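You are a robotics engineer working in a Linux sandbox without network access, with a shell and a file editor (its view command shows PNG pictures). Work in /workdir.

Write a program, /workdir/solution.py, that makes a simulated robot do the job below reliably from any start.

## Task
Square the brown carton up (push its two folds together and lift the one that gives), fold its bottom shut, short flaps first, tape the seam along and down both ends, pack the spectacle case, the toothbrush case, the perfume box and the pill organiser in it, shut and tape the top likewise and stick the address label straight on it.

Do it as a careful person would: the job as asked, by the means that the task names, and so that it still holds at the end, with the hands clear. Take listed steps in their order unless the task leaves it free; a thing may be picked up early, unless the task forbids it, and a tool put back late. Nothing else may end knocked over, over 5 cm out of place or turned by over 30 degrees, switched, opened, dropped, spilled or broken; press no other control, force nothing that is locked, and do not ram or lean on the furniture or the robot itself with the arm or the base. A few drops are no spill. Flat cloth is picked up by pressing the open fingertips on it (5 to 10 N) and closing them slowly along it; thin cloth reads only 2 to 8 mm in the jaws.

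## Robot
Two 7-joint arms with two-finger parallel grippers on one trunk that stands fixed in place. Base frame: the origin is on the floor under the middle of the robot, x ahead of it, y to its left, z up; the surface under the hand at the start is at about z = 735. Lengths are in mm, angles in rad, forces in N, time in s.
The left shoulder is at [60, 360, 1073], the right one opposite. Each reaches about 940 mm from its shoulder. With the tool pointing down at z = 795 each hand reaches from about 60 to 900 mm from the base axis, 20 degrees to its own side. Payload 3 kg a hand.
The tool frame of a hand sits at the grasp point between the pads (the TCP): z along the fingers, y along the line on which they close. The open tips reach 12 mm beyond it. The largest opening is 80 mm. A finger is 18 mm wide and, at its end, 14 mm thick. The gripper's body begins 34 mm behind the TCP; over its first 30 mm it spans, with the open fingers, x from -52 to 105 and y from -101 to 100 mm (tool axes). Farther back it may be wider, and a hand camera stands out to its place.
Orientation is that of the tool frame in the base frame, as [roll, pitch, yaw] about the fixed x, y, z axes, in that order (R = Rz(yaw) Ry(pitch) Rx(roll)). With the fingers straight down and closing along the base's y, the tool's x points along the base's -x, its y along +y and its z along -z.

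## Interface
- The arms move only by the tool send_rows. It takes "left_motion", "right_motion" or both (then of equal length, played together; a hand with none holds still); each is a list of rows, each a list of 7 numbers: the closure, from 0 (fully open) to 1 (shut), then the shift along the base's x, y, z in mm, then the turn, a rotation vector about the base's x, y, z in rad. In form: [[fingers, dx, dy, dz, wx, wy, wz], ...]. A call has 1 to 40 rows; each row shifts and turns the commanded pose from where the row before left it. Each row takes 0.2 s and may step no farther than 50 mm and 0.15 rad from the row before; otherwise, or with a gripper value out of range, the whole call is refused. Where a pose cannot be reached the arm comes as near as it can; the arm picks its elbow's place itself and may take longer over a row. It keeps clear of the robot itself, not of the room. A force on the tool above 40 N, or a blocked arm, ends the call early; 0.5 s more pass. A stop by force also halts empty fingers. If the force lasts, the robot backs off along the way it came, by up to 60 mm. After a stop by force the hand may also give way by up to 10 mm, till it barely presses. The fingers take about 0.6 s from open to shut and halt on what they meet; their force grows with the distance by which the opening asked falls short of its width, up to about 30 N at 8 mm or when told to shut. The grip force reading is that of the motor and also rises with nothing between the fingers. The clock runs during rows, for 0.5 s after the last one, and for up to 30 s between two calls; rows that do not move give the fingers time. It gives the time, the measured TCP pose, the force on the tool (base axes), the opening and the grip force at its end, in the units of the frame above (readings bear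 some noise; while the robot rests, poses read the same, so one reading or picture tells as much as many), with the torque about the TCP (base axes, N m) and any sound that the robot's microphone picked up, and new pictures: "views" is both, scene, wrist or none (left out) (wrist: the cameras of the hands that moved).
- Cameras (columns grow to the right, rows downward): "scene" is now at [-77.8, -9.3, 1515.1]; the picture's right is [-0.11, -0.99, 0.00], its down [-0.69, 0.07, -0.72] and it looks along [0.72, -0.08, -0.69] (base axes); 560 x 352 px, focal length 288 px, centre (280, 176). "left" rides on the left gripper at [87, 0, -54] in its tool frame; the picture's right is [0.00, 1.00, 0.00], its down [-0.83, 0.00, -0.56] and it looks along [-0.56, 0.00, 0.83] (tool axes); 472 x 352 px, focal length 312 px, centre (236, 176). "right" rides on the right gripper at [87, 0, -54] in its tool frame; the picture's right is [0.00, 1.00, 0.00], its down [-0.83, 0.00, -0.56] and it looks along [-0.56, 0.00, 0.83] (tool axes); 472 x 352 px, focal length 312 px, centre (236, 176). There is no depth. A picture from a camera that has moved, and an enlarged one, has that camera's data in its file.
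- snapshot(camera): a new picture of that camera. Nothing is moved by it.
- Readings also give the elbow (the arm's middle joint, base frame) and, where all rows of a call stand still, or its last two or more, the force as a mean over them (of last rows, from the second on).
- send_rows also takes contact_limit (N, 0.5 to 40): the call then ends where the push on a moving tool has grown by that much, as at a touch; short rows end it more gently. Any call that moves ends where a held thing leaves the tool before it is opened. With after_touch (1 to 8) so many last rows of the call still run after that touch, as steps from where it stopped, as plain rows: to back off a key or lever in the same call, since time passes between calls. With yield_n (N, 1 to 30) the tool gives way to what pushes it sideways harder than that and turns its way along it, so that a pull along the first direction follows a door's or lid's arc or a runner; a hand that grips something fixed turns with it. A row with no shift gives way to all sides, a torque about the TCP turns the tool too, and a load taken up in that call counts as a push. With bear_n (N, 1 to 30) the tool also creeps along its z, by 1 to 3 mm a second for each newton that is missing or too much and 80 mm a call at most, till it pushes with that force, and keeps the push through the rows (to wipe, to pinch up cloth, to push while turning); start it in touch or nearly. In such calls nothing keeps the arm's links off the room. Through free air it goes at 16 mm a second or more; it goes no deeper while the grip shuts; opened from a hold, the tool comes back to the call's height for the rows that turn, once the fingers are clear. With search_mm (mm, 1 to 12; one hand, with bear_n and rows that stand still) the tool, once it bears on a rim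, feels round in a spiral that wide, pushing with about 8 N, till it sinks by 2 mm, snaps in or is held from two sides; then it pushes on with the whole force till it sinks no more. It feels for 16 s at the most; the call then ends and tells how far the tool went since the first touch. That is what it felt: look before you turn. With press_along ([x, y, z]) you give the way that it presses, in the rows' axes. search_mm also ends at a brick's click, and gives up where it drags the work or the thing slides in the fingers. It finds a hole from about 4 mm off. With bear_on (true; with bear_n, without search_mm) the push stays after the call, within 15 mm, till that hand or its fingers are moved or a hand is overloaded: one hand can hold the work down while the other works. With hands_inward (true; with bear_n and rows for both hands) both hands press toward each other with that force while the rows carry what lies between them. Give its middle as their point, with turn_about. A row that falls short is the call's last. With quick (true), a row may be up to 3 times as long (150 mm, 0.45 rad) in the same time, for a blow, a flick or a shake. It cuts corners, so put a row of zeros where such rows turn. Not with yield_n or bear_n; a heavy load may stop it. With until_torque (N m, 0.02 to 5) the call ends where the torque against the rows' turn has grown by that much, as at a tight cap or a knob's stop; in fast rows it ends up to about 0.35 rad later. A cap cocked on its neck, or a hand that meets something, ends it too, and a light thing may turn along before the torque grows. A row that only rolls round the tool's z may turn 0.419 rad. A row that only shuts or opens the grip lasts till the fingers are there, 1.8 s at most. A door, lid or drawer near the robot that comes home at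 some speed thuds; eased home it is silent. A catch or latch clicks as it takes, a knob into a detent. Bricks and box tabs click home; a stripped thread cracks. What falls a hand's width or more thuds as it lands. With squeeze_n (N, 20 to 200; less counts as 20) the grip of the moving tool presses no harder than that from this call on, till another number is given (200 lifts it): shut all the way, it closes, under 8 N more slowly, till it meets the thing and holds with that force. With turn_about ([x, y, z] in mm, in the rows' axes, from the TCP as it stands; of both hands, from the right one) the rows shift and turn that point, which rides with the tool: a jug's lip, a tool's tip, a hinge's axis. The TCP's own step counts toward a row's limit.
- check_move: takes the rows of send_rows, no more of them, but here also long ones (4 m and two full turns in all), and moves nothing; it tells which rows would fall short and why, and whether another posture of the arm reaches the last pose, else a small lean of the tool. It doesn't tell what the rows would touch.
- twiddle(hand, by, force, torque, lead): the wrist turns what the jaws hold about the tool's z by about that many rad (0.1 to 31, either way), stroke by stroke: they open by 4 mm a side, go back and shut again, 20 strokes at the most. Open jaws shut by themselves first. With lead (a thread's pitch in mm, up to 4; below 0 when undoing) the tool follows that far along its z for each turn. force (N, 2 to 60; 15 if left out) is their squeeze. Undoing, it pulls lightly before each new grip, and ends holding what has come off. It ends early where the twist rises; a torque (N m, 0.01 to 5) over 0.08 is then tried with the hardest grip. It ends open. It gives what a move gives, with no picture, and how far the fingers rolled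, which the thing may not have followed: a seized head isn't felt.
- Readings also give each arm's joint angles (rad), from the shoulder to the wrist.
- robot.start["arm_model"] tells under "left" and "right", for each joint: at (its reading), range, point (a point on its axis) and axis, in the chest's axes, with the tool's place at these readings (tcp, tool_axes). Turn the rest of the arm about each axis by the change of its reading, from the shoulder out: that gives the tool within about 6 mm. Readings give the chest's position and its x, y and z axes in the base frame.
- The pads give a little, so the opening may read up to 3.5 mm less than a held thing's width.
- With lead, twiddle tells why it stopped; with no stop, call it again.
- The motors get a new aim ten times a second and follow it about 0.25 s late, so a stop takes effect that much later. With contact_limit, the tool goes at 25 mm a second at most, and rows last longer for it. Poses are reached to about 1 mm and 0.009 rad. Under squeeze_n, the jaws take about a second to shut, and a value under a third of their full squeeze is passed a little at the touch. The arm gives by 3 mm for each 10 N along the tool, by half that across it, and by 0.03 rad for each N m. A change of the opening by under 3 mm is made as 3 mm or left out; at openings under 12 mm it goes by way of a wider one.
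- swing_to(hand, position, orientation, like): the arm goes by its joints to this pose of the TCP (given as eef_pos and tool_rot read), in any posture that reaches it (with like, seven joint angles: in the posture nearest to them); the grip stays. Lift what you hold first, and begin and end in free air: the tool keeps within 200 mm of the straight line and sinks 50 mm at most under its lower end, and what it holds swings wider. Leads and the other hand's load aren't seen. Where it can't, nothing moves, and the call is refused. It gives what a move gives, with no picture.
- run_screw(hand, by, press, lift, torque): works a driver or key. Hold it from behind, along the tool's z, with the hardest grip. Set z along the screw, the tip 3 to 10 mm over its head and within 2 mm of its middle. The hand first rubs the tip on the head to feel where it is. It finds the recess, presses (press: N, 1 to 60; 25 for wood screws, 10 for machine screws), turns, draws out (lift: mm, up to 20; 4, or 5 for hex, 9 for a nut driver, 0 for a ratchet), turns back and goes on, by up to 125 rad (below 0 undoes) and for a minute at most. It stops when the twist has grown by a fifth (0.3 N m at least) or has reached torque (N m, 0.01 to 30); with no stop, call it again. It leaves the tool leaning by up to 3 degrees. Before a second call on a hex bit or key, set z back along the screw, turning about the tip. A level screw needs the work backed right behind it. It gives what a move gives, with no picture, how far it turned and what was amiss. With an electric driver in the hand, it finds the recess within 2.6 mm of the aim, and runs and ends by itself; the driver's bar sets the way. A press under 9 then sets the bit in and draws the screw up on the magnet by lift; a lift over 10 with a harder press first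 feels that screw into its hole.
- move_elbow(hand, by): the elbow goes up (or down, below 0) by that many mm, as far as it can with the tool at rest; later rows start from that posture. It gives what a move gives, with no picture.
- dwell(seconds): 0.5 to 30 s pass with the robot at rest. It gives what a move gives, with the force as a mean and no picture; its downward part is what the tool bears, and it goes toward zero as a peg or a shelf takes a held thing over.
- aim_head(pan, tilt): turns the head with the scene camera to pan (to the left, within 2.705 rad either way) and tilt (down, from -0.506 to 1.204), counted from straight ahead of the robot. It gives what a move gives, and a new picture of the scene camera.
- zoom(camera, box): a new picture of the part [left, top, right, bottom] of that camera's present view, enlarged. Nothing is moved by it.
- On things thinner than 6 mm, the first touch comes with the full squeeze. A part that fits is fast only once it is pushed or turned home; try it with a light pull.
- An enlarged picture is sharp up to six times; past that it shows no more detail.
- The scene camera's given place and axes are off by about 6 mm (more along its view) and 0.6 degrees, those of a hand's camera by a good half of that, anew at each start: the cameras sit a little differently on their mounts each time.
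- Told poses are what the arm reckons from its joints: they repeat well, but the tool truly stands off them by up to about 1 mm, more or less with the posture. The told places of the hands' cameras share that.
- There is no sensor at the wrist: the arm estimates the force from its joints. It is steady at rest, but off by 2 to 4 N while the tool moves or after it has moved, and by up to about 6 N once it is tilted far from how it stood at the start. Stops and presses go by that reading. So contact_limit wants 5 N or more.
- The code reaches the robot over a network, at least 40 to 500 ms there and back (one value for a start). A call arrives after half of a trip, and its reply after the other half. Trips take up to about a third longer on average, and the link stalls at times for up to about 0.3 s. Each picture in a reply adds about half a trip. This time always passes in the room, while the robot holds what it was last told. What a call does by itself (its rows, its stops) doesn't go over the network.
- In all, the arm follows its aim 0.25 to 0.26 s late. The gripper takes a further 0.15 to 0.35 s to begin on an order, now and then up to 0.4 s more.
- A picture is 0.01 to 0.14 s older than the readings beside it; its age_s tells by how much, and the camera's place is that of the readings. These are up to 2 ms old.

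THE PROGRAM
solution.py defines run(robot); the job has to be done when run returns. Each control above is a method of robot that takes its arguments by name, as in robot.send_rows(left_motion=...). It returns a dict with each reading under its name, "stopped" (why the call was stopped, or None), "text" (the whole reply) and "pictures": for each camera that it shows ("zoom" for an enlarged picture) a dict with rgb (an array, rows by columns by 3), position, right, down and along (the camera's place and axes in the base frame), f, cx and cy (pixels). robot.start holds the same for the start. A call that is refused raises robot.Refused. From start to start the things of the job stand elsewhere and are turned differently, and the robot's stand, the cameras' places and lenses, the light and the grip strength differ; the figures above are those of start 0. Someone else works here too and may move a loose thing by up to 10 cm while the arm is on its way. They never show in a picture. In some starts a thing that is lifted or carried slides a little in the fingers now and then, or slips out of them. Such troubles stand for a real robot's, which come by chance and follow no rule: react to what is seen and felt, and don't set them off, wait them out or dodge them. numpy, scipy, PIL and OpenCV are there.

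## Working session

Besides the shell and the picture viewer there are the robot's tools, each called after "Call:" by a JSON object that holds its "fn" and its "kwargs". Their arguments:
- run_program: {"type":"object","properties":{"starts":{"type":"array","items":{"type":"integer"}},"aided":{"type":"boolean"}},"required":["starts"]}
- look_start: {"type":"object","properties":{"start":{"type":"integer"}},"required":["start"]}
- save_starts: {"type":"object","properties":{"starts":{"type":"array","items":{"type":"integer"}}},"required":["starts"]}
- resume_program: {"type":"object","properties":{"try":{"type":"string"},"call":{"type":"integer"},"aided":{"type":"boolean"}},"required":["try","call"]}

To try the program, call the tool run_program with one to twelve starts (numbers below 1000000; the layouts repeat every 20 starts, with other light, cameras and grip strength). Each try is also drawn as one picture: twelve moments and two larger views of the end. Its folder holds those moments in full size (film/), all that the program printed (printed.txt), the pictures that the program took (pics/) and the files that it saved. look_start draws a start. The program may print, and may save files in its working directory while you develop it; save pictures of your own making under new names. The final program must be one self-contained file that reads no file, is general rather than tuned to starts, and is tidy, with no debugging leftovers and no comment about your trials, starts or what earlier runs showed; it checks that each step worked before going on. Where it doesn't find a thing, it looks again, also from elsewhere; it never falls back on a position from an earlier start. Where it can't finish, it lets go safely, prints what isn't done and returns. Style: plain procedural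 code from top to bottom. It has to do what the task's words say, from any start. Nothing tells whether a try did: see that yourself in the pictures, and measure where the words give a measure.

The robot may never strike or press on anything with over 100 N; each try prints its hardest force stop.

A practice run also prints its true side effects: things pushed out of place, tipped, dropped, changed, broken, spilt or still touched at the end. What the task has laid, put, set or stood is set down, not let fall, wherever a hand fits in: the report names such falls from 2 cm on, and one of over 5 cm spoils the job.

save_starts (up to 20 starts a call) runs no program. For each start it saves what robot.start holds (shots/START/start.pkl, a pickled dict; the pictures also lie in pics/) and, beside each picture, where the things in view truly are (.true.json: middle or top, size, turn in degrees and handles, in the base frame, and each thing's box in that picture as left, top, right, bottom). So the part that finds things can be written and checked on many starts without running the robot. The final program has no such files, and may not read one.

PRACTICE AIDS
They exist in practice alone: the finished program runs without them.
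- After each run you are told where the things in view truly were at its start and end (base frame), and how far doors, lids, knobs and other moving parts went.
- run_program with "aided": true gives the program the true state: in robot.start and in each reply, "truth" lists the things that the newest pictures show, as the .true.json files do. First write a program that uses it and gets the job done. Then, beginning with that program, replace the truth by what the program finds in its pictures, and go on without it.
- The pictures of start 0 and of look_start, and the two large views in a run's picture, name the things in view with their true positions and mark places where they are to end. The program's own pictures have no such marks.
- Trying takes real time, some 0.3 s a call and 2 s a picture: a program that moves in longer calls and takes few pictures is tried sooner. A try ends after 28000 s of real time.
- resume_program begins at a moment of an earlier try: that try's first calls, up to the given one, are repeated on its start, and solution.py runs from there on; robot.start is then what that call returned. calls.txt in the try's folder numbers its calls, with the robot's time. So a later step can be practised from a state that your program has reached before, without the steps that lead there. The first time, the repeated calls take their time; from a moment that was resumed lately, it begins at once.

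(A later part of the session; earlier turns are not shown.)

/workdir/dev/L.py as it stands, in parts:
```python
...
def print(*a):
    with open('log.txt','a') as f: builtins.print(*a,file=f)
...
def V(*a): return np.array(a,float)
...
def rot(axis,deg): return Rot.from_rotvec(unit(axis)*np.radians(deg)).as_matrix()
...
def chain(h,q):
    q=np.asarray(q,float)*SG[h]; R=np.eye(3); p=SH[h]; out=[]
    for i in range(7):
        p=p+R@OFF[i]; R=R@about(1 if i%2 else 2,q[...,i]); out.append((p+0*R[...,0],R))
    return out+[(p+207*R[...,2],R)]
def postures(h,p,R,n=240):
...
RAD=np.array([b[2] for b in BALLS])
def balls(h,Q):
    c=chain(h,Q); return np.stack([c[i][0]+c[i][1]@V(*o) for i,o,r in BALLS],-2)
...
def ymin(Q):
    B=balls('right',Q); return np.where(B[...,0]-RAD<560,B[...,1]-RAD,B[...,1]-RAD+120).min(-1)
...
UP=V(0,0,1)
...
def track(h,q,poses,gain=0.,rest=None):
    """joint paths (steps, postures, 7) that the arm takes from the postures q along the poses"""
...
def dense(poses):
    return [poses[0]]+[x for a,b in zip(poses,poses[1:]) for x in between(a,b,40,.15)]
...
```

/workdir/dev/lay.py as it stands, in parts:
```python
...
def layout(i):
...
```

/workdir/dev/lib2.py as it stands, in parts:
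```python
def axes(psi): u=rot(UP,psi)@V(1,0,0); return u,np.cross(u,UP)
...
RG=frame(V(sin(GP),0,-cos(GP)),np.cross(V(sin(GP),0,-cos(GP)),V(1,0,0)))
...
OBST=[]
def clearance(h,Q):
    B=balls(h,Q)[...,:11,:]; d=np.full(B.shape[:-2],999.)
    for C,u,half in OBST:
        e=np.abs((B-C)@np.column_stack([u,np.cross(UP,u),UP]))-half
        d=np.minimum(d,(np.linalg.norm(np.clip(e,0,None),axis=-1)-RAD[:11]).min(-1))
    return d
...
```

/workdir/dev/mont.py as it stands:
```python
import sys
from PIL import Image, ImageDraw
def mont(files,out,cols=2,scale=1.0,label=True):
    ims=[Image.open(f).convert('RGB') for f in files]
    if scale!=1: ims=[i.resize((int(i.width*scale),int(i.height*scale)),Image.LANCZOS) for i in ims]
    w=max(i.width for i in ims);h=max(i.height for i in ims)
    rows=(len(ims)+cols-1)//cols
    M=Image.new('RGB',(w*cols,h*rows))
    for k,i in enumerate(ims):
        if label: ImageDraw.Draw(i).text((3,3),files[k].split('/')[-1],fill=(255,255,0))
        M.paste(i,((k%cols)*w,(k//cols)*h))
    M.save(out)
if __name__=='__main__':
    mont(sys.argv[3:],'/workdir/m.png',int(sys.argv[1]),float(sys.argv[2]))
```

```bash
cd /workdir; cat dev/lib2.py dev/lib3.py dev/lib4.py dev/lib5.py
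```

```text
def axes(psi): u=rot(UP,psi)@V(1,0,0); return u,np.cross(u,UP)
def reyaw(C,u,C2,psi2,Z0):
    psi=np.degrees(np.arctan2(u[1],u[0])); opts={}
    for h in('left','right'):
        routes=[]
        for turn in((psi2-psi)%180,(psi2-psi)%180-180):
            for side in(1,-1):
                def at(s,dz=0):
                    uu,w=axes(psi+turn*s); return (C+(C2-C)*s+w*side*86.7+UP*(Z0+67+dz),frame(-UP,w))
                r=[at(0,70)]+[at(s) for s in np.linspace(0,1,9)]+[at(1,70)]; routes+=[r,flipped(r)]
        opts[h]=(plan(h,*routes)[0],routes)
    h=min(opts,key=lambda h:opts[h][0]); grip(h,.4); r=enter(h,*opts[h][1])
    go(h,*r[1],step=20); grip(h,1); path({h:r[2:-1]},step=15,turn=.08); grip(h,.4); go(h,*r[-1]); swing(h,q=REST)
sin=lambda a:np.sin(np.radians(a)); cos=lambda a:np.cos(np.radians(a))
GP=28
RG=frame(V(sin(GP),0,-cos(GP)),np.cross(V(sin(GP),0,-cos(GP)),V(1,0,0)))
def gunpose(C,u,Z0,s,h,t,tcp=V(46,0,3),b=0):
    w=np.cross(u,UP); a=-(u*sin(t)+UP*cos(t)); G=np.column_stack([a,np.cross(-w,a),-w])
    return C+u*s+w*b+UP*(Z0+h)+G@(tcp-V(236,-33,0)),G@RG
def others():
    for n in S['seen']:
        if 'tape' in n and n!='red tape gun' or 'strip' in n: print('   ',TR[n])
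OBST=[]
def clearance(h,Q):
    B=balls(h,Q)[...,:11,:]; d=np.full(B.shape[:-2],999.)
    for C,u,half in OBST:
        e=np.abs((B-C)@np.column_stack([u,np.cross(UP,u),UP]))-half
        d=np.minimum(d,(np.linalg.norm(np.clip(e,0,None),axis=-1)-RAD[:11]).min(-1))
    return d
strain0=strain
def strain(h,Q): return strain0(h,Q)+10*np.clip(1-clearance(h,Q)/30,0,None)**2
def holds(C,u,Z0):
    w=np.cross(u,UP); at=lambda a,b,c:C+u*a+w*b+UP*(Z0+c)
    def mid(h,a=20):
        z=-u*cos(52)-UP*sin(52); return at(a,0,h+7.5)-12*z,frame(z,np.cross(z,UP)),0.
    def side(h,a=10):
        z=-w*sin(20)-UP*cos(20); return at(a,68,h+5)-12*z,frame(z,np.cross(z,w)),0.
    return mid,side
def bear(h,n=18): return path({h:[(None,None)]*8},bear_n=n,press_along=[0,0,-1],bear_on=True)
def holds(C,u,Z0):
    w=np.cross(u,UP)
    def hold(a,b,h,az,g,lean):
        o=w*cos(az)+u*sin(az); z=-o*sin(lean)-UP*cos(lean); return C+u*a+w*b+UP*(Z0+h+2+9*sin(lean))-12*z,frame(z,np.cross(z,o)),g
    return lambda h:hold(58,-2,h,42,0,24),lambda h:hold(60,60,h,18,.4,45)
OTHER={'left':[],'right':[]}
GUNB=[((-45,0,0),20),((132,27,0),55),((200,-15,0),30),((236,-33,0),25)]
def sweep(h,q,route,gun=False):
    P=dense([x[:2] for x in route]); B=balls(h,track(h,q,P)[:,0]); r=RAD
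    if gun: B=np.concatenate([B,[[p+R@RG.T@(V(*x)-V(46,0,3)) for x,_ in GUNB] for p,R in P]],1); r=np.r_[r,[x[1] for x in GUNB]]
    return B[::2].reshape(-1,3),np.tile(r,len(B[::2]))
def strain(h,Q):
    c=strain0(h,Q)+10*np.clip(1-clearance(h,Q)/30,0,None)**2
    for B,r in OTHER[h]:
        L=balls(h,Q)[...,:11,:]; d=(np.sqrt(np.clip((L**2).sum(-1)[...,None]-2*L@B.T+(B**2).sum(1),0,None))-r).min(-1)-RAD[:11]
        c=c+10*np.clip(1-d.min(-1)/50,0,None)**2
    return c
PARK=REST+V(.7,0,0,0,0,0,0)
def walls(C,u,Z0):
    w=np.cross(u,UP); out=[]
    for h,sg,P in(('left',1,cam_pose(C+u*123+UP*(Z0-30),-u-UP*.6,np.cross(-u,UP),220)),('right',-1,cam_pose(C-u*123+UP*(Z0-30),u-UP*1.0,-w,210))):
        swing(h,*P); pic=snap(h,'w'+h); a,b=np.meshgrid(np.linspace(-60,60,180),np.linspace(20,-110,195))
        uv=px(pic,(C+u*123.5*sg+UP*(Z0+1.75)+a[...,None]*w+b[...,None]*UP).reshape(-1,3)).reshape(195,180,2).astype('float32')
        import cv2
        im=cv2.remap(pic['rgb'],uv[...,0],uv[...,1],1); im[30::15,:8]=255; out.append(im)
    Image.fromarray(np.hstack(out)).resize((720,390)).save('walls.png')
def yaw_of(u): return np.degrees(np.arctan2(u[1],u[0]))
def fliproute(h,C,u,C2,A2,sign,pitch=15):
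    """poses of one hand: approach, squeeze, lift, roll, set down, release"""
    A1=yaw_of(u)-32.8
    def at(M,A,roll,p,gap):
        a=axes(A)[0]; o=a*(1 if h=='left' else -1); z=-o*cos(p)-UP*sin(p)
        x=rot(a,roll)@-UP; x=unit(x-z*(x@z))
        return M+o*(135.3+gap+9*sin(p))-12*z,frame(z,np.cross(z,x)),.55
    A,B=C+UP*855,C2+UP*803; M=(C+C2)/2+UP*945; m=(A1+A2)/2; k=-3
    r=[at(A+UP*80,A1,0,pitch,50),at(A,A1,0,pitch,30),at(A,A1,0,pitch,k),at(A+UP*15,A1,0,pitch,k),at(M,m,0,0,k)]
    r+=[at(M,m,sign*x,0,k) for x in range(15,181,15)]
    return r+[at(B+UP*15,A2,180,pitch,k),at(B,A2,180,pitch,k),at(B,A2,180,pitch,35),at(B+UP*80,A2,180,pitch,55)]
swing0=swing
def swing(h,p=None,R=None,q=None,depth=0):
    if q is None: q=posture(h,p,R)
    try: return swing0(h,p,R,q)
    except S['robot'].Refused:
        if depth>2: raise
        print('    split',depth); swing(h,q=(qnow(h)+q)/2,depth=depth+1); return swing(h,p,R,q,depth+1)
box0=box
def box():
    call('snapshot',camera='scene'); c=TR['brown carton']
    if c['centre'][2]>830: return box0()
    u=axes(c['yaw'])[0]; C=np.array(c['centre'])-86.75*np.cross(UP,u); C[2]=0; u=u*np.sign(u[1]); return C,u,np.cross(u,UP)
def flaps():
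    c=TR['brown carton']; C=np.array(c['centre'])-(1 if c['centre'][2]<830 else -1)*86.75*np.cross(UP,axes(c['yaw'])[0]); k='t' if c['centre'][2]<830 else 'b'
    print('    ',C.round(),c['yaw']%180,c['tilt'],' '.join(''.join(w[0] for w in n.split()[2:4]).replace('f','F')+'=%g'%t['now'] for n,t in sorted(TR.items()) if 'now' in t and n in S['seen'] and n.split()[3][0]==k))
def standup():
    head(0,.72)
    c=np.array(TR['brown carton']['centre']); c[2]=0
    yaw=TR['brown carton']['yaw']+90
    Z=rot([0,0,1],yaw)
    yl=120; yr=-290; yd=-120; x=-3; G=.45; TIP=V(-9,0,12)
    def hands(A,C,ll,lr,Q=Z):
        RL=Q@rot([1,0,0],-ll)@frame([0,0,-1],[1,0,0]); RR=Q@rot([1,0,0],lr)@frame([0,0,-1],[-1,0,0])
        return (A-RL@TIP,RL,G),(C-RR@TIP,RR,G)
    def two(*W,**k):
        W=[hands(c+Z@V(x,yl-dl,zl),c+Z@V(x,yr+dr,zr),6,8) for dl,zl,dr,zr in W]; path({'left':[w[0] for w in W],'right':[w[1] for w in W]},**k)
    push=lambda:(S['left_contact_force'][1]-S['right_contact_force'][1])/2
    two((-10,830,-10,830)); two((-10,750,-10,750),step=20)
    zt={}
    for h in('left','right'):
        by(h,[0,0,-20],step=1.5,contact_limit=6); p,R=pose(h); zt[h]=(p+R@V(9,0,12))[2]; show('table %.1f'%zt[h]); by(h,[0,0,3])
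    hl=zt['left']+2.5; hr=zt['right']+8.5
    two((-10,hl,-10,hr),(7,hl,7,hr),step=4); print(push())
    def dia(th,pre):
        t,a=np.radians([th,th*.415])
        return 240*(1-np.cos(a))+pre,hl+240*np.sin(a)+1,170*(1-np.cos(t-a))+pre,hr+170*np.sin(t-a)-3
    two(dia(6,7),dia(12,7),dia(20,6),dia(28,5),step=5); print(push())
    two(dia(45,4),dia(60,3),step=10); print(push()); joints()
    dl,zl,dr,zr=dia(60,3); M=c+Z@V(x,(yl-dl+yr+dr)/2,(zl+zr)/2)
    def air(M,th,lean,roll,yaw):
        d=np.sqrt(240**2+170**2+2*240*170*np.cos(np.radians(th)))/2-2
        Q=rot([0,0,1],yaw)@rot([0,1,0],roll)
        return hands(M+Q@V(0,d,0),M+Q@V(0,-d,0),lean,lean,Q)
    def seq(a,b,n,tag,**k):
        W=[air(a[0]+(b[0]-a[0])*s,*[u+(v-u)*s for u,v in zip(a[1:],b[1:])]) for s in np.arange(1,n+1)/n]
        path({'left':[w[0] for w in W],'right':[w[1] for w in W]},**k); print(tag,'%.1f'%push()); return b
    k=(M,60,7,0,yaw)
    Y=-30; X=678
    k=seq(k,(V(X-30,Y,940),75,50,0,0),16,'up')
    k=seq(k,(V(X-50,Y,950),85,90,0,0),12,'lean')
    k=seq(k,(V(X-50,Y,950),95,90,90,0),20,'roll')
    k=seq(k,(V(X,Y,900),126,90,90,0),14,'over')
    k=seq(k,(V(X,Y,874),126,90,90,0),5,'down')
    k=seq(k,(V(X,Y,874),60,90,90,0),25,'rel')
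    path({h:[(S['cmd'][h][0]+V(0,0,200),None)] for h in('left','right')}); joints()
    for h in('left','right'): swing(h,q=REST)
def shorts():
    C,u,v=box(); flaps()
    def tip(o,side,a,tau,rho=46):
        a,t=np.radians([a,tau]); z=-o*np.sin(t)-UP*np.cos(t); R=frame(z,np.cross(z,v*side))
        X=C+o*120+UP*918+rho*(-o*np.sin(a)+UP*np.cos(a))+(o*np.cos(a)+UP*np.sin(a))*(3.5+14*abs(np.cos(a+t)))-v*side*26
        return X-12*z,R,1.
    O={'left':u,'right':-u}
    T=lambda a:np.interp(a,[-20,30,128],[14,20,32])
    def route(h,side):
        p,R,g=tip(O[h],side,-20,T(-20)); return [(p+UP*70,R,g)]+[tip(O[h],side,a,T(a)) for a in(-20,30,60,90,125)]
    side=min((1,-1),key=lambda s:sum(plan(h,route(h,s))[0] for h in O))
    for h in O: grip(h,1); enter(h,route(h,side))
    both({h:[route(h,side)[1]] for h in O},step=20); a0=-20
    both({h:[tip(O[h],side,x,T(x)) for x in np.linspace(-20,128,20)[1:]] for h in O}); show('short')
    both({h:[tip(O[h],side,x,T(x)) for x in(110,90,70,50)]+[route(h,side)[0]] for h in O},views='scene'); flaps()
    for h in O: swing(h,q=REST)
def reyaw2(C,u,C2,psi2,Z0):
    psi=yaw_of(u); opts={}
    for h in('left','right'):
        routes=[]
        for turn in((psi2-psi)%180,(psi2-psi)%180-180):
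            if abs(turn)>100: continue
            for side in(1,-1):
                def at(s,dz=0):
                    uu,w=axes(psi+turn*s); return (C+(C2-C)*s+uu*side*121.7+UP*(Z0+50+dz),frame(-UP,uu))
                r=[at(0,70)]+[at(s) for s in np.linspace(0,1,9)]+[at(1,70)]; routes+=[r,flipped(r)]
        opts[h]=(plan(h,*routes)[0],routes)
    h=min(opts,key=lambda h:opts[h][0]); grip(h,.4); r=enter(h,*opts[h][1])
    go(h,*r[1],step=20); grip(h,1); path({h:r[2:-1]},step=15,turn=.08); show('dragged'); grip(h,.4); go(h,*r[-1]); swing(h,q=REST)
def closing(C,u,Z0,a0):
    w=np.cross(u,UP); at=lambda a,b,c:C+u*a+w*b+UP*(Z0+c)
    def K(depth,b,h,g,pitch,roll=0):
        x=UP*cos(roll)-w*sin(roll); z=-u*cos(pitch)-x*sin(pitch)
        return at(120-depth,b,h)-12*z,frame(z,np.cross(z,x)),g
    KS=[K(d,40,h+8.5,1,15) for d,h in[(-25,110),(-15,58),(0,58),(34,54),(34,25),(34,-8)]]
    z=w*sin(25)-UP*cos(25); RH=frame(z,np.cross(z,w)); TH=V(-9,-40*np.sign(RH[:,1]@u),12)
    HS=[(at(d-120,b,h)-RH@TH,RH,0.) for d,b,h in[(-15,10,110),(-15,10,62),(-3,10,62),(29,10,55),(52,6,35),(56,6,29),(63,2,11),(80,2,7),(80,2,-6)]]
    F=lambda a,g,d=33:K(d,85-68*sin(a)+1.75*cos(a),68*cos(a)+1.75*sin(a),g,8,a)
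    KP=[K(-20,40,25,1,15),F(a0,.3,-20),F(a0,.3)]
    KF=[F(a,1) for a in np.linspace(a0,62,int((62-a0)/8)+1)[1:]]
    KO=[F(62,.75),F(62,.75,-20),K(-20,0,40,0,20),K(30,0,25,0,20),K(30,0,3,0,20)]
    RP=frame(-UP,np.cross(-UP,-u))
    P=lambda b,h,a=50:(at(a,b,h+12),RP,0.)
    HU=[(HS[-1][0]-w*15+UP*25,RH,0.),(HS[-1][0]-w*15+UP*125,RH,0.)]
    def Q(a,ins,gap):
        r=lambda a:w*sin(a)+UP*cos(a); n=lambda a:w*cos(a)-UP*sin(a); l=a*.45
        return at(50,-85,0)+r(a)*85-n(a)*3.5+n(l)*(40-gap)-r(l)*(ins-12),frame(-r(l),np.cross(-r(l),-u)),0.
    HP=[P(-57,120)]*(a0<-20)+[Q(a0,-35,16),Q(a0,22,16)]+[Q(a,16-a/10,0) for a in np.arange(a0+10,-4,10)]+[P(40-(85-70*sin(a)+3.5*cos(a)),70*cos(a)+3.5*sin(a)) for a in(10,20,32,43)]+[P(0,36),P(0,3)]
    return at,KS,KP,KF,KO,HS,HU,HP,P
def close(C,u,Z0,a0):
    at,KS,KP,KF,KO,HS,HU,HP,P=closing(C,u,Z0,a0); w=np.cross(u,UP)
    grip('left',1); grip('right',0); n=2+(a0<-20)
    enter('left',KS+KP+KF+KO); enter('right',HS+HU+HP)
    both({'left':KS[1:4],'right':HS[1:4]},step=10,views='scene'); show('short'); flaps()
    both({'left':KS[4:6],'right':HS[4:6]},step=10,views='scene'); show('short'); flaps()
    path({'right':HS[6:]},step=6,views='scene'); show('short'); flaps()
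    path({'left':KP},step=20); grip('left',1,views='scene'); show('pinch'); flaps()
    k=len(KF)//2
    for part in(KF[:k],KF[k:]):
        path({'left':part},step=6,views='scene'); show('long1'); flaps()
        if S['stopped']: return
    path({'right':HU+HP[:n]},step=30,views='scene'); show('over2'); flaps()
    if HP[n:-6]: path({'right':HP[n:-6]},step=8)
    path({'right':HP[-6:-1]},step=8,views='scene'); show('long2'); flaps()
    if S['stopped']: return
    grip('left',.75); path({'left':KO[:2]},step=10); path({'right':HP[-1:]},step=6,views='scene'); show('both'); flaps()
    path({'left':KO[2:4]},step=20); path({'left':KO[4:]},step=4)
    path({'right':[P(0,40),P(0,40,-85),P(0,10,-85)]},step=30); go('right',*P(0,-1,-85),step=3,views='scene'); flaps()
    return P
def tape_route(T=56): return [(-160,70,0),(-150,-62,0),(-140,-62,0),(-128,-62,0),(-128,-5,0),(-129,7,0),(-124,11,0),(-110,11,0),(-60,11,0),(60,11,15),(115,11,T-22),(123,11,T-10),(129,7,T-3),(129,0,T),(129,-62,T),(170,-50,T-8),(170,60,T-15)]

q0=V(1.35,.75,-1.5,1.8,1.86,.91,-1.52)
def hold_mid(C,u,Z0,P):
    w=np.cross(u,UP); mid,side=holds(C,u,Z0); tcp=V(46,0,1)
    OBST.append((C+UP*(Z0-90),u,V(124,89,95)))
    route=[gunpose(C,u,Z0,*x,tcp) for x in tape_route()]; qg=posture('right',*route[0],near=q0)
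    by('left',[0,0,20]); by('left',u*80+UP*100); OTHER['left']=[sweep('right',qg,route,True)]; c,qs,_=plan('left',[side(0)]); OTHER['left']=[]; print('plan side',c,qs.round(2))
    top=(mid(120)[0]+u*60+w*40,mid(0)[1]); q=track('left',qs,dense([x[:2] for x in[side(0),side(35),mid(35),mid(0),top]]))[-1,0]; swing('left',*top,q)
    path({'left':[mid(30),mid(4)]},step=20); bear('left'); show('K')
    go('right',*P(0,130,-85)); swing('right',q=REST); box(); flaps()
def standroute(c,yaw,C1,A1=0,Ym=60):
    """stages of poses for both hands; c is the middle between the two folds"""
    TIP=V(-9,0,12); Z=rot(UP,yaw)
    def hands(A,B,ll,lr,Q):
        RL=Q@rot([1,0,0],-ll)@frame([0,0,-1],[1,0,0]); RR=Q@rot([1,0,0],lr)@frame([0,0,-1],[-1,0,0])
        return (A-RL@TIP,RL,.45),(B-RR@TIP,RR,.45)
    two=lambda dl,zl,dr,zr:hands(c+Z@V(-3,205-dl,zl),c+Z@V(-3,-205+dr,zr),6,8,Z)
    hl,hr=738,744
    def dia(th,pre):
        a=th*.415; return 240*(1-cos(a))+pre,hl+240*sin(a)+1,170*(1-cos(th-a))+pre,hr+170*sin(th-a)-3
    dl,zl,dr,zr=dia(60,3); M=c+Z@V(-3,(dr-dl)/2,(zl+zr)/2)
    def air(M,th,lean,roll,yaw):
        d=np.sqrt(240**2+170**2+2*240*170*cos(th))/2-2; Q=rot(UP,yaw)@rot([0,1,0],roll)
        return hands(M+Q@V(0,d,0),M+Q@V(0,-d,0),lean,lean,Q)
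    H=V(C1[0]-50,Ym,0)
    K=[(M,60,7,0,yaw),((M*V(1,1,0)+H)/2+UP*940,75,50,0,(yaw+A1)/2),(H+UP*950,85,90,0,A1),(H+UP*950,95,90,90,A1),(C1+UP*900,126,90,90,A1),(C1+UP*874,126,90,90,A1),(C1+UP*874,60,90,90,A1)]
    St=[[two(-10,830,-10,830)],[two(-10,750,-10,750),two(-10,hl,-10,hr)],[two(7,hl,7,hr)],[two(*dia(*x)) for x in((6,7),(12,7),(20,6),(28,5))],[two(*dia(45,4)),two(*dia(60,3))]]
    for a,b,n in zip(K,K[1:],(16,12,20,14,5,20)): St.append([air(*[p+(q-p)*s for p,q in zip(a,b)]) for s in np.arange(1,n+1)/n])
    St.append([tuple((p+UP*150,R,g) for p,R,g in St[-1][-1])])
    return St
```

```bash
cd /workdir; cat dev/e41.py; echo ------; cat dev/e42.py; echo ------; cat dev/e34.py; echo -----; cat dev/e36.py; cat dev/mk.sh dev/lg.sh dev/last.sh dev/fake.py dev/lay.py
```

```text
call1=call
def call(name,**k):
    r=call1(name,**k); S['ymin']=min(S.get('ymin',0),ymin(qnow('right')))
    if r.get('stopped') and 'contact_limit' not in k: raise SystemExit
    return r
def standup():
    head(0,.72); t=TR['brown carton']; c=V(*t['centre'][:2],0)+85*axes(t['yaw'])[0]
    St=standroute(c,t['yaw']+90,V(678,-20,0),0,20)
    for i,h in enumerate(('left','right')): grip(h,.45); enter(h,[w[i] for s in St for w in s[::-1][::3][::-1]])
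    for s,step in zip(St[1:],(20,4,5,10,45,45,45,45,45,45,45)):
        both({'left':[w[0] for w in s],'right':[w[1] for w in s]},step=step); print('push %.1f ymin %d'%((S['left_contact_force'][1]-S['right_contact_force'][1])/2,ymin(qnow('right'))))
    for h in('left','right'): swing(h,q=REST)
def run(robot):
    init(robot); WALL[0]=-510; Z0=921.5
    standup(); shorts(); print(S['ymin']); C,u,w=box(); reyaw(C,u,V(688,-75,0),128,Z0); C,u,w=box(); flaps()
    P=close(C,u,Z0,0); print(S['ymin']); C,u,w=box(); hold_mid(C,u,Z0,P); head(-.4,.72); print(TR['red tape gun'])
------
def run(robot):
    init(robot); WALL[0]=-510; Z0=921.5; S['g']['left']=0
    C,u,w=box(); g=dict(yaw=-80,handles=[[813,-307,764.]]); bear('left'); OBST.append((C+UP*(Z0-90),u,V(124,89,95)))
    G=rot(UP,g['yaw']); Hd=np.array(g['handles'][0]); R=G@RG; A=52; P=Hd+G@V(A,0,2.5)
    grip('right',.45); enter('right',[(P+UP*150,R),(P,R)])
    path({'right':[(P+UP*30,R),(P,R)]},step=12)
    grip('right',1); tcp=G.T@(pose('right')[0]-Hd); print(tcp,S['right_grasp_force'])
    by('right',[0,0,10],step=3); by('right',[0,0,300],step=25); snap('right','x'); gun()
    gp=lambda s,h,t:gunpose(C,u,Z0,s,h,t,tcp); swing('right',*gp(-160,140,0),posture('right',*gp(-160,140,0),near=q0))
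    mid,side=holds(C,u,Z0)
    def to(*W,**k):
        path({'right':[gp(*x) for x in W]},**{'step':8,'turn':.06,**k})
        p,R=pose('right'); X=p+R@RG.T@(V(236,-33,0)-tcp)-C; F=np.array(S['right_contact_force'])
        print(W[-1],'%.1f %.0f F %.1f %.1f T %.2f'%(X@u,X[2]-Z0,F@u,F[2],S['right_ft_torque']@w),'w',S['right_width'],S['right_grasp_force'],extra()[:100])
    T=-25
    to((-160,70,T),(-150,-66,T),step=20); to((-140,-66,T)); to((-126,-62,T),(-124,-35,T),step=4); to((-123,-3,T),step=5); to((-127,14,T),(-121,18,T),(-111,16,T),(-100,11,T+5),step=5); to((-60,11,0))
    by('left',[0,0,35],step=15); path({'left':[side(35),side(3)]},step=25); bear('left')
    to((60,11,15),(110,11,38),step=12); to((122,12,50),(132,10,56),(137,2,58),(136,-7,58),step=6); to((127,-10,58),(125,-30,58),step=5); to((123,-62,58),step=5); joints('right'); to((170,-50,50),(170,60,45),step=20)
    by('left',UP*60+w*40); swing('left',q=PARK)
    swing('right',*gp(-160,150,0),posture('right',*gp(-160,150,0),near=q0)); snap('right','x'); gun(); enter('right',[(P+UP*300,R),(P,R)])
    go('right',P+UP*12,R,step=25); go('right',P-UP*6,R,contact_limit=6,step=2); grip('right',.4); by('right',UP*150)
    C,u,v=box(); walls(C,u,Z0); flaps()
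------
def splay(C,u,Z0,to=130):
    w=np.cross(u,UP)
    def tip(o,a,lean,rho=55):
        z=-o*sin(lean)-UP*cos(lean); R=frame(z,np.cross(z,o))
        n=-o*cos(a)+UP*sin(a); X=C+o*85+UP*Z0+rho*(o*sin(a)+UP*cos(a))+n*9*abs(cos(a+lean))
        return X-12*z,R,1.
    O={'left':w,'right':-w}; T=lambda a:np.interp(a,[0,60,130],[10,0,15])
    def route(h):
        p,R,g=tip(O[h],-10,T(-10),65); return [(p+UP*70,R,g),(p,R,g)]+[tip(O[h],a,T(a),np.interp(a,[0,60],[65,55])) for a in(15,30,45,60,75,90,110,to)]
    for h in O: grip(h,1); enter(h,route(h))
    for i in(1,3,5,7,8,9):
        both({h:route(h)[max(1,i-1) if i<8 else i:i+1] for h in O},views='scene',step=12); show('i=%d'%i); flaps()
    zoom_at('scene',C+UP*830,250,'a2')
    both({h:[route(h)[k] for k in(8,7,5)]+[(route(h)[5][0]+UP*120,None)] for h in O},views='scene'); flaps()
def run(robot):
    init(robot); WALL[0]=-560
    for h in('left','right'): swing(h,q=REST)
    C,u,v=box(); flaps()
    W={h:fliproute(h,C,u,C,92,1) for h in('left','right')}
    for h in W: grip(h,.55); enter(h,W[h])
    part=lambda i,j,**k:(both({h:W[h][i:j] for h in W},views='scene',**k),show('%d'%j),flaps())
    part(1,2,step=20); part(2,3,step=4); part(3,5,step=8,turn=.04); part(5,11); zoom_at('scene',C+UP*930,300,'a1'); part(11,17); part(17,18,step=10,turn=.04); part(18,19,step=3); part(19,21,step=8)
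    for h in W: swing(h,q=REST)
    C,u,v=box(); flaps(); reyaw(C,u,V(700,-130,0),125,839.5); C,u,v=box(); flaps()
    splay(C,u,839.5)
    for h in W: swing(h,q=REST)
    zoom_at('scene',C+UP*830,250,'a3'); box(); flaps()
-----
def splay(C,u,Z0,to=130):
    w=np.cross(u,UP)
    def tip(o,a,lean,rho=55):
        z=-o*sin(lean)-UP*cos(lean); R=frame(z,np.cross(z,o))
        n=-o*cos(a)+UP*sin(a); X=C+o*85+UP*Z0+rho*(o*sin(a)+UP*cos(a))+n*(9*abs(cos(a+lean)))-o*max(0,lean-a)*.3
        return X-12*z,R,1.
    w=w*np.sign(w[1]); O={'left':w,'right':-w}; T=lambda h,a:np.interp(a,[0,60,130],[30,10,10] if O[h][0]<0 else [0,-5,-5])
    def route(h):
        p,R,g=tip(O[h],-10,T(h,-10),65); return [(p+UP*60+O[h]*(80 if O[h][0]<0 else 0),R,g),(p,R,g)]+[tip(O[h],a,T(h,a),np.interp(a,[0,60],[65,55])) for a in(15,30,45,60,75,90,110,to)]
    for h in O: grip(h,1); enter(h,route(h))
    both({h:[(route(h)[1][0]+UP*45,None)] for h in O}); show('near')
    for i in(1,3,5,7,8,9):
        both({h:route(h)[max(1,i-1) if i<8 else i:i+1] for h in O},views='scene',step=12); show('i=%d'%i); flaps()
    zoom_at('scene',C+UP*830,250,'a2')
    both({h:[route(h)[k] for k in(8,7,5)]+[(route(h)[5][0]+UP*120,None)] for h in O},views='scene'); flaps()

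def reyaw2(C,u,C2,psi2,Z0):
    psi=yaw_of(u); opts={}
    for h in('left','right'):
        routes=[]
        for turn in((psi2-psi)%180,(psi2-psi)%180-180):
            if abs(turn)>100: continue
            for side in(1,-1):
                def at(s,dz=0):
                    uu,w=axes(psi+turn*s); return (C+(C2-C)*s+uu*side*121.7+UP*(Z0+50+dz),frame(-UP,uu))
                r=[at(0,70)]+[at(s) for s in np.linspace(0,1,9)]+[at(1,70)]; routes+=[r,flipped(r)]
        opts[h]=(plan(h,*routes)[0],routes)
    h=min(opts,key=lambda h:opts[h][0]); grip(h,.4); r=enter(h,*opts[h][1])
    go(h,*r[1],step=20); grip(h,1); path({h:r[2:-1]},step=15,turn=.08); show('dragged'); grip(h,.4); go(h,*r[-1]); swing(h,q=REST)
def pack(h,name,C,u,lane,lean,depth):
    snap('scene','x'); t=TR[name]; L,Wd,H=t['size']; a=axes(t['yaw'])[0]; w=np.cross(u,UP); routes=[]
    P=V(*t['centre'][:2],735+H-depth+12); o=w*np.sign(lane); z=o*sin(lean)-UP*cos(lean)
    low=(42+(85-abs(lane))*sin(lean))/cos(lean)
    for s1 in(1,-1):
        for s2 in(1,-1):
            R=frame(-UP,np.cross(-UP,a*s1)); R2=frame(z,np.cross(z,u*s2)); X=C+w*lane-u*s2*10+UP*(839.5-low)-12*z
            hi=lambda p:V(p[0],p[1],1000)
            routes.append([(P+UP*100,R),(P,R),(hi(P),R),(hi(X),R2),(X+UP*25,R2),(X,R2)])
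    grip(h,1-(Wd+24)/80); r=enter(h,*routes); go(h,*r[1],step=25); call('dwell',seconds=.5); f0=S[h+'_contact_force'][2]
    grip(h,1,squeeze_n=20); by(h,UP*20,step=10); call('dwell',seconds=.5); print(name,'width',S[h+'_width'],'grip',S[h+'_grasp_force'],'weight',f0-S[h+'_contact_force'][2])
    path({h:r[2:5]},step=35); go(h,r[5][0]-UP*3,step=3,contact_limit=6,views='scene'); show('down'); print('   ',TR[name]['centre'],TR[name]['tilt'],'short of',pose(h)[0][2]-r[5][0][2])
    grip(h,1-(Wd+8)/80,squeeze_n=200); go(h,r[3][0],step=25); swing(h,q=REST); snap('scene','x')
    d=np.array(TR[name]['centre'])-C; print('    ->',d@u,d@w,d[2],TR[name]['yaw'],TR[name]['tilt']); flaps()
def run(robot):
    init(robot); WALL[0]=-560
    C,u,v=box(); flaps(); splay(C,u,839.5)
    for h in('left','right'): swing(h,q=REST)
    zoom_at('scene',C+UP*830,250,'a3'); C,u,v=box(); flaps()
    pack('left','spectacle case',C,u,38,20,12); pack('left','perfume box',C,u,-42,20,12)
    pack('right','toothbrush case',C,u,38,12,14); pack('right','pill organiser',C,u,-42,12,13)
    zoom_at('scene',C+UP*830,250,'a4'); C,u,v=box(); reyaw2(C,u,V(700,-130,0),125,839.5); C,u,v=box(); flaps(); zoom_at('scene',C+UP*830,250,'a5')
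#!/bin/bash
cat /workdir/dev/lib0.py /workdir/dev/lib1.py "$@" > /workdir/solution.py
#!/bin/bash
cd $(/workdir/dev/last.sh); cat log.txt | cut -c1-600 | sed 's/ w0.0 g[12].\..//g; s/ [bFlr][bt]=-\?0\b\( \|$\)/ /g; s/ [bFlr][bt]=-\?0\b\( \|$\)/ /g; s/  */ /g' | if [ "$1" = r ]; then sed 's/ l: p.* r: / /'; elif [ "$1" = l ]; then sed 's/ r: p\[[^]]*\] F\[[^]]*\]\( w[0-9.]* g[0-9.]*\)\?//'; else cat; fi; grep -A12 Traceback printed.txt | tail -6
#!/bin/bash
ls -dt /workdir/runs/* | head -1
"""offline kinematic stand-in: python3 dev/fake.py script [Cx Cy psi]"""
import sys,builtins,os,numpy as np
from scipy.spatial.transform import Rotation as Rot
class Fake:
    class Refused(Exception): pass
    def __init__(s,M,truth=None,q=None):
        s.M=M; s.q=q or {h:M['REST'].copy() for h in('left','right')}; s.cmd={h:M['chain'](h,s.q[h])[-1] for h in s.q}; s.g={h:0. for h in s.q}; s.truth=truth; s.t=0; s.n=0; s.start=s.state(); s.warn=[]
    def state(s,stop=None):
        r={'time_s':round(s.t,1),'stopped':stop,'text':'','truth':s.truth}
        P=dict(rgb=np.zeros((352,560,3),np.uint8),position=np.array([-78,0,1515.]),right=np.array([0,-1,0.]),down=np.array([-.69,0,-.72]),along=np.array([.72,0,-.69]),f=288,cx=280,cy=176)
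        r['pictures']={k:P for k in('scene','left','right','zoom')}
        for h in s.q:
            p,R=s.M['chain'](h,s.q[h])[-1]
            r.update({h+'_eef_pos':p,h+'_tool_rot':Rot.from_matrix(R).as_euler('xyz'),h+'_contact_force':[0,0,0],h+'_ft_torque':[0,0,0],h+'_width':80*(1-s.g[h]),h+'_grasp_force':0,h+'_joint angles':list(s.q[h])})
        return r
    def send_rows(s,left_motion=None,right_motion=None,**k):
        s.n+=1; M=s.M; T={}
        for h,rows in(('left',left_motion),('right',right_motion)):
            if not rows: continue
            P=[]
            for r in rows:
                p,R=s.cmd[h]; s.cmd[h]=(p+r[1:4],Rot.from_rotvec(r[4:]).as_matrix()@R); P.append(s.cmd[h]); s.g[h]=r[0]
            Q=M['track'](h,s.q[h],P)[:,0]; s.q[h]=Q[-1]; T[h]=Q
            miss=np.linalg.norm(M['chain'](h,Q)[-1][0]-np.array([p for p,R in P]),axis=1).max()
            m=np.minimum(Q-M['LIM'][:,0],M['LIM'][:,1]-Q).min(0); m[3]=min(m[3],Q[:,3].min()-.4)
            y=M['ymin'](Q).min() if h=='right' else 0
            if miss>2 or m.min()<.12 or y<M['WALL'][0]: s.say('call %d %s miss %.0f joint %d margin %.2f ymin %d'%(s.n,h,miss,m.argmin()+1,m.min(),y))
            n=len(rows)
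        s.t+=.2*n+.5
        B={h:M['balls'](h,T[h] if h in T else s.q[h][None]) for h in s.q}
        d=np.linalg.norm(B['left'][:,:,None]-B['right'][:,None],axis=-1)-M['RAD'][:,None]-M['RAD']
        if d.min()<15: s.say('call %d arms %.0f balls %s'%(s.n,d.min(),np.unravel_index(d.argmin(),d.shape)[1:]))
        return s.state()
    def say(s,t): s.warn.append(t); builtins.print('  !!',t)
    def swing_to(s,hand,position,orientation,like):
        s.n+=1; s.t+=3; s.q[hand]=np.array(like); s.cmd[hand]=s.M['chain'](hand,s.q[hand])[-1]; return s.state()
    def __getattr__(s,name):
        def f(**k): s.n+=1; return s.state()
        return f
if __name__=='__main__':
    src=''.join(open('/workdir/dev/'+f).read() for f in('lib0.py','lib1.py'))+''.join(open(f).read() for f in sys.argv[1].split(','))
    M={}; exec(src,M); M['print']=lambda *a:builtins.print(*a) if 'plan' in str(a[0]) else None
    x,y,psi=map(float,sys.argv[2:5]); os.chdir('/tmp')
    T=[dict(name='brown carton',centre=[x,y,871],yaw=psi,tilt=90),dict(name='brown carton inside',top=[x,y,916])]
    if len(sys.argv)>5:
        import json,glob; T=json.load(open(glob.glob('/workdir/shots/14/**/*scene.true.json',recursive=True)[0])); T=T['things'] if isinstance(T,dict) else T
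        T=[t for t in T if 'carton' not in t['name']]+[dict(name='brown carton',centre=[x-86.75*np.sin(np.radians(psi)),y+86.75*np.cos(np.radians(psi)),787],yaw=psi,tilt=90)]
    M['run'](Fake(M,T))
import json,glob,numpy as np
def layout(i):
    T={}
    for f in sorted(glob.glob('/workdir/shots/%d/**/*.true.json'%i,recursive=True)):
        t=json.load(open(f)); t=t['things'] if isinstance(t,dict) else t
        for x in t: T[x['name']]=x
    if 'brown carton' not in T:
        w=T['brown carton inside']; a=np.radians(w['yaw']+90); T['brown carton']=dict(centre=[w['top'][0]+45*np.cos(a),w['top'][1]+45*np.sin(a),737],yaw=w['yaw'])
    return T
```

View /workdir/start0/pics/000_scene.png

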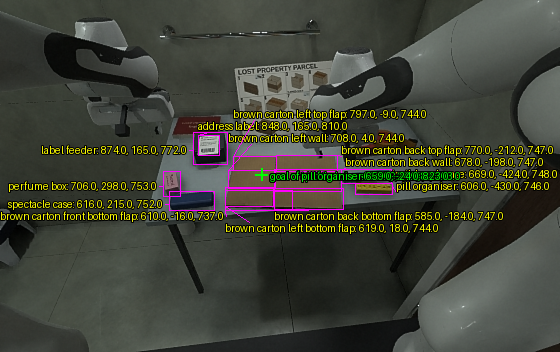

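```bash
cd /workdir; ls runs | tail -5; ls runs/065*; cat runs/068*/log.txt | cut -c1-400 | head -20; python3 - <<'E'
exec(open('dev/lay.py').read())
for i in range(20):
    T=layout(i); g=T.get('red tape gun'); c=T['brown carton']
    print(i,[round(x) for x in c['centre'][:2]],round(c['yaw']),'gun',g and ([round(x) for x in g['handles'][0]],round(g['yaw'])), 'rel', g and round(g['handles'][0][1]-c['centre'][1]))
E
```

```text
064_start16
065_start16
066_start16
067_start16
068_start16
calls.txt
film
film.png
log.txt
pics
printed.txt
solution.py
    plan right 21.3 [-0.17, 0.89, 0.43, 1.21, -0.89, 1.22, -1.26] route [0]
[6] STOPPED send_rows t=173.0 l: p[649.9 -14.2 938.5] F[ 3.3  3.3 16.3] w79.5 g0.1 r: p[ 828.3 -358.3  790.1] F[-1.6 -3.7 -0.3] w44.1 g0.0 the right forearm leant on something, up to 45 N | hardest press of base, trunk or arm so far: 44 N | stopped in row 14 (right hand): the arm was blocked (forearm on something outside); the commanded pose is now the measured one
[54.   6.4 26.3] 20.8
    G [850.0, -386.0, 1057.0] -80.0 22 in tool: centre [  8.1 -16.6  52. ] handle [-52.2   1.  -18.9] T [0.51, -0.37, 0.08]
(-150, -66, -25) -149.4 -66 F 1.3 -4.0 T -0.31 w 21.8 21.0 hardest press of base, trunk or arm so far: 44 N
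(-140, -66, -25) -138.9 -66 F -2.1 -3.9 T -0.34 w 21.8 20.9 hardest press of base, trunk or arm so far: 44 N
(-124, -35, -25) -125.2 -35 F -3.2 -5.5 T -0.48 w 22.0 20.6 hardest press of base, trunk or arm so far: 44 N
(-123, -3, -25) -123.9 -3 F -2.2 -5.3 T -0.65 w 22.0 20.5 hardest press of base, trunk or arm so far: 44 N
(-100, 11, -20) -98.8 12 F -1.2 0.7 T -0.03 w 22.3 21.2 hardest press of base, trunk or arm so far: 44 N
(-60, 11, 0) -58.8 12 F -2.7 2.0 T 0.03 w 22.3 21.1 hardest press of base, trunk or arm so far: 44 N
(110, 11, 38) 110.1 11 F -1.9 -2.7 T -0.18 w 21.8 21.0 hardest press of base, trunk or arm so far: 44 N
[22] STOPPED send_rows t=215.6 l: p[696.9  28.9 938.6] F[-1.8 -1.  17.9] w48.1 g0.1 r: p[ 489.2  119.7 1044.9] F[-1.6 -0.9  0.7] w0.0 g16.4 hardest press of base, trunk or arm so far: 44 N | stopped in row 19 (right hand): the held thing left the tool; the commanded pose is now the measured one
(136, -7, 58) 135.9 -7 F 0.4 0.7 T -0.31 w 0.0 16.4 hardest press of base, trunk or arm so far: 44 N | stopped in row 19 (right hand): the held thing le
[23] STOPPED send_rows t=216.2 l: p[696.8  28.9 938.6] F[-1.3 -1.9 17.2] w48.1 g0.0 r: p[ 491.7  117.3 1043.5] F[-1.1 -2.2  0.1] w0.0 g16.4 heard: thud | hardest press of base, trunk or arm so far: 44 N | stopped in row 1 (right hand): the held thing left the tool; the commanded pose is now the measured one
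(125, -30, 58) 132.4 -9 F -0.9 0.1 T -0.20 w 0.0 16.4 heard: thud | hardest press of base, trunk or arm so far: 44 N | stopped in row 1 (right hand): the 
(123, -62, 58) 123.3 -63 F 0.2 2.0 T -0.05 w 0.0 16.1 hardest press of base, trunk or arm so far: 44 N
    q r [2.22, 1.5, -1.36, 1.97, 2.58, 0.06, -2.07] ymin -250
(170, 60, 45) 169.8 60 F 0.8 -1.1 T -0.33 w 0.0 16.8 hardest press of base, trunk or arm so far: 44 N
    gun unseen
    plan right 21.6 [-0.15, 0.77, 0.46, 1.04, -0.81, 1.45, -1.41] route [0]
0 [703, -30] -99 gun None rel None
1 [689, 52] -82 gun ([811, -301, 764], -89) rel -353
2 [698, 14] -77 gun None rel None
3 [737, 53] -90 gun None rel None
4 [705, 61] -91 gun None rel None
5 [659, 58] -89 gun None rel None
6 [702, -13] -76 gun None rel None
7 [737, -47] -90 gun None rel None
8 [750, -22] -89 gun None rel None
9 [737, 53] -90 gun ([813, -307, 764], -80) rel -360
10 [691, -17] -85 gun None rel None
11 [681, 51] -87 gun ([798, -301, 764], -89) rel -352
12 [739, 56] -95 gun None rel None
13 [737, -147] -90 gun None rel None
14 [713, -28] -93 gun None rel None
15 [744, -39] -85 gun None rel None
16 [737, 53] -90 gun ([813, -307, 764], -80) rel -360
17 [671, 37] -75 gun None rel None
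18 [684, 21] -76 gun None rel None
19 [723, -76] -96 gun None rel None
```

```bash
cd /workdir; cat dev/L2.py; cat > /tmp/a.py <<'E'
exec(open('/workdir/dev/L2.py').read())
import builtins; P_=builtins.print
np.set_printoptions(precision=2,suppress=True,linewidth=200)
C=V(688,-62,0); u=axes(132)[0]; Z0=921.5
OBST.append((C+UP*(Z0-90),u,V(124,89,95)))
G=rot(UP,-80); Hd=V(813,-307,764); R=G@RG; P=Hd+G@V(52,0,2.5)
Q=postures('right',P,R,n=60)
for q in Q:
    if q[1]<0: continue
    c=chain('right',q)
    P_(q,'ymin %d clr %d'%(ymin(q),clearance('right',q)),'elbow',c[3][0].round(),'wrist',c[4][0].round())
q=V(-0.17, 0.89, 0.43, 1.21, -0.89, 1.22, -1.26)
T=track('right',q,dense([(P+UP*150,R),(P+UP*24,R)]))[-1,0]; P_(T); P_(np.c_[balls('right',T).round(),RAD])
E
python3 /tmp/a.py
```

```text
import builtins
exec(''.join(open('/workdir/dev/'+f).read() for f in('lib0.py','lib1.py','lib2.py')))
print=builtins.print
for h in('left','right'): S[h+'_joint angles']=REST
[ 0.74  1.55 -1.19  1.13  0.89  1.03 -1.88] ymin -309 clr -48 elbow [ 345. -203. 1048.] wrist [ 719. -253.  937.]
[ 0.66  1.4  -0.95  1.15  0.58  0.93 -1.78] ymin -309 clr -48 elbow [ 354. -217. 1081.] wrist [ 718. -262.  941.]
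[ 0.57  1.29 -0.77  1.17  0.32  0.88 -1.68] ymin -333 clr -48 elbow [ 360. -235. 1104.] wrist [ 718. -270.  945.]
[ 0.47  1.21 -0.59  1.18  0.08  0.85 -1.57] ymin -361 clr -48 elbow [ 366. -255. 1121.] wrist [ 718. -278.  949.]
[ 0.36  1.15 -0.42  1.17 -0.15  0.86 -1.47] ymin -390 clr -43 elbow [ 371. -278. 1132.] wrist [ 720. -286.  954.]
[ 0.23  1.12 -0.21  1.16 -0.39  0.89 -1.36] ymin -420 clr -32 elbow [ 375. -305. 1139.] wrist [ 723. -293.  958.]
[ 0.07  1.11  0.04  1.15 -0.65  0.95 -1.26] ymin -453 clr -21 elbow [ 379. -336. 1140.] wrist [ 727. -301.  962.]
[-0.15  1.16  0.4   1.12 -1.01  1.08 -1.15] ymin -489 clr -10 elbow [ 381. -376. 1130.] wrist [ 731. -308.  966.]
[-0.54  1.73  1.52  1.12 -2.14  1.66 -1.15] ymin -578 clr -10 elbow [ 369. -450. 1020.] wrist [ 731. -308.  966.]
[-0.14  1.1   0.37  1.15 -0.96  1.08 -1.17]
[[ 339. -398. 1216.   58.]
 [ 251. -386. 1171.   62.]
 [ 375. -309. 1170.   50.]
 [ 380. -438. 1126.   50.]
 [ 491. -375. 1164.   60.]
 [ 573. -351. 1104.   62.]
 [ 731. -306.  989.   58.]
 [ 686. -244.  953.   48.]
 [ 775. -369. 1026.   48.]
 [ 802. -246. 1004.   50.]
 [ 810. -290.  920.   50.]
 [ 748. -340.  849.   36.]
 [ 886. -316.  849.   36.]
 [ 830. -405.  886.   24.]]
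```

```bash
cd /workdir; python3 dev/mont.py 1 1 runs/068_start16/film.png; ls runs/068_start16/film; cat runs/068_start16/calls.txt | tail -32 | head -12 | cut -c1-200
```

```text
00_161s.png
01_162s.png
02_162s.png
03_162s.png
04_173s.png
05_184s.png
06_211s.png
07_223s.png
08_237s.png
09_242s.png
10_242s.png
11_247s.png
82 179.2 s send_rows
83 179.3 s snapshot
84 183.8 s swing_to
85 187.5 s send_rows
86 188.5 s send_rows
87 191.3 s send_rows
88 193.2 s send_rows
89 196.8 s send_rows
90 200.0 s send_rows
91 201.2 s send_rows
92 203.0 s send_rows
93 205.1 s send_rows
```

```bash
cd /workdir; python3 dev/mont.py 2 1 runs/068_start16/film/04_173s.png runs/068_start16/film/03_162s.png; python3 -c "
from PIL import Image; print(Image.open('/workdir/m.png').size)"
```

```text
(1280, 400)
```

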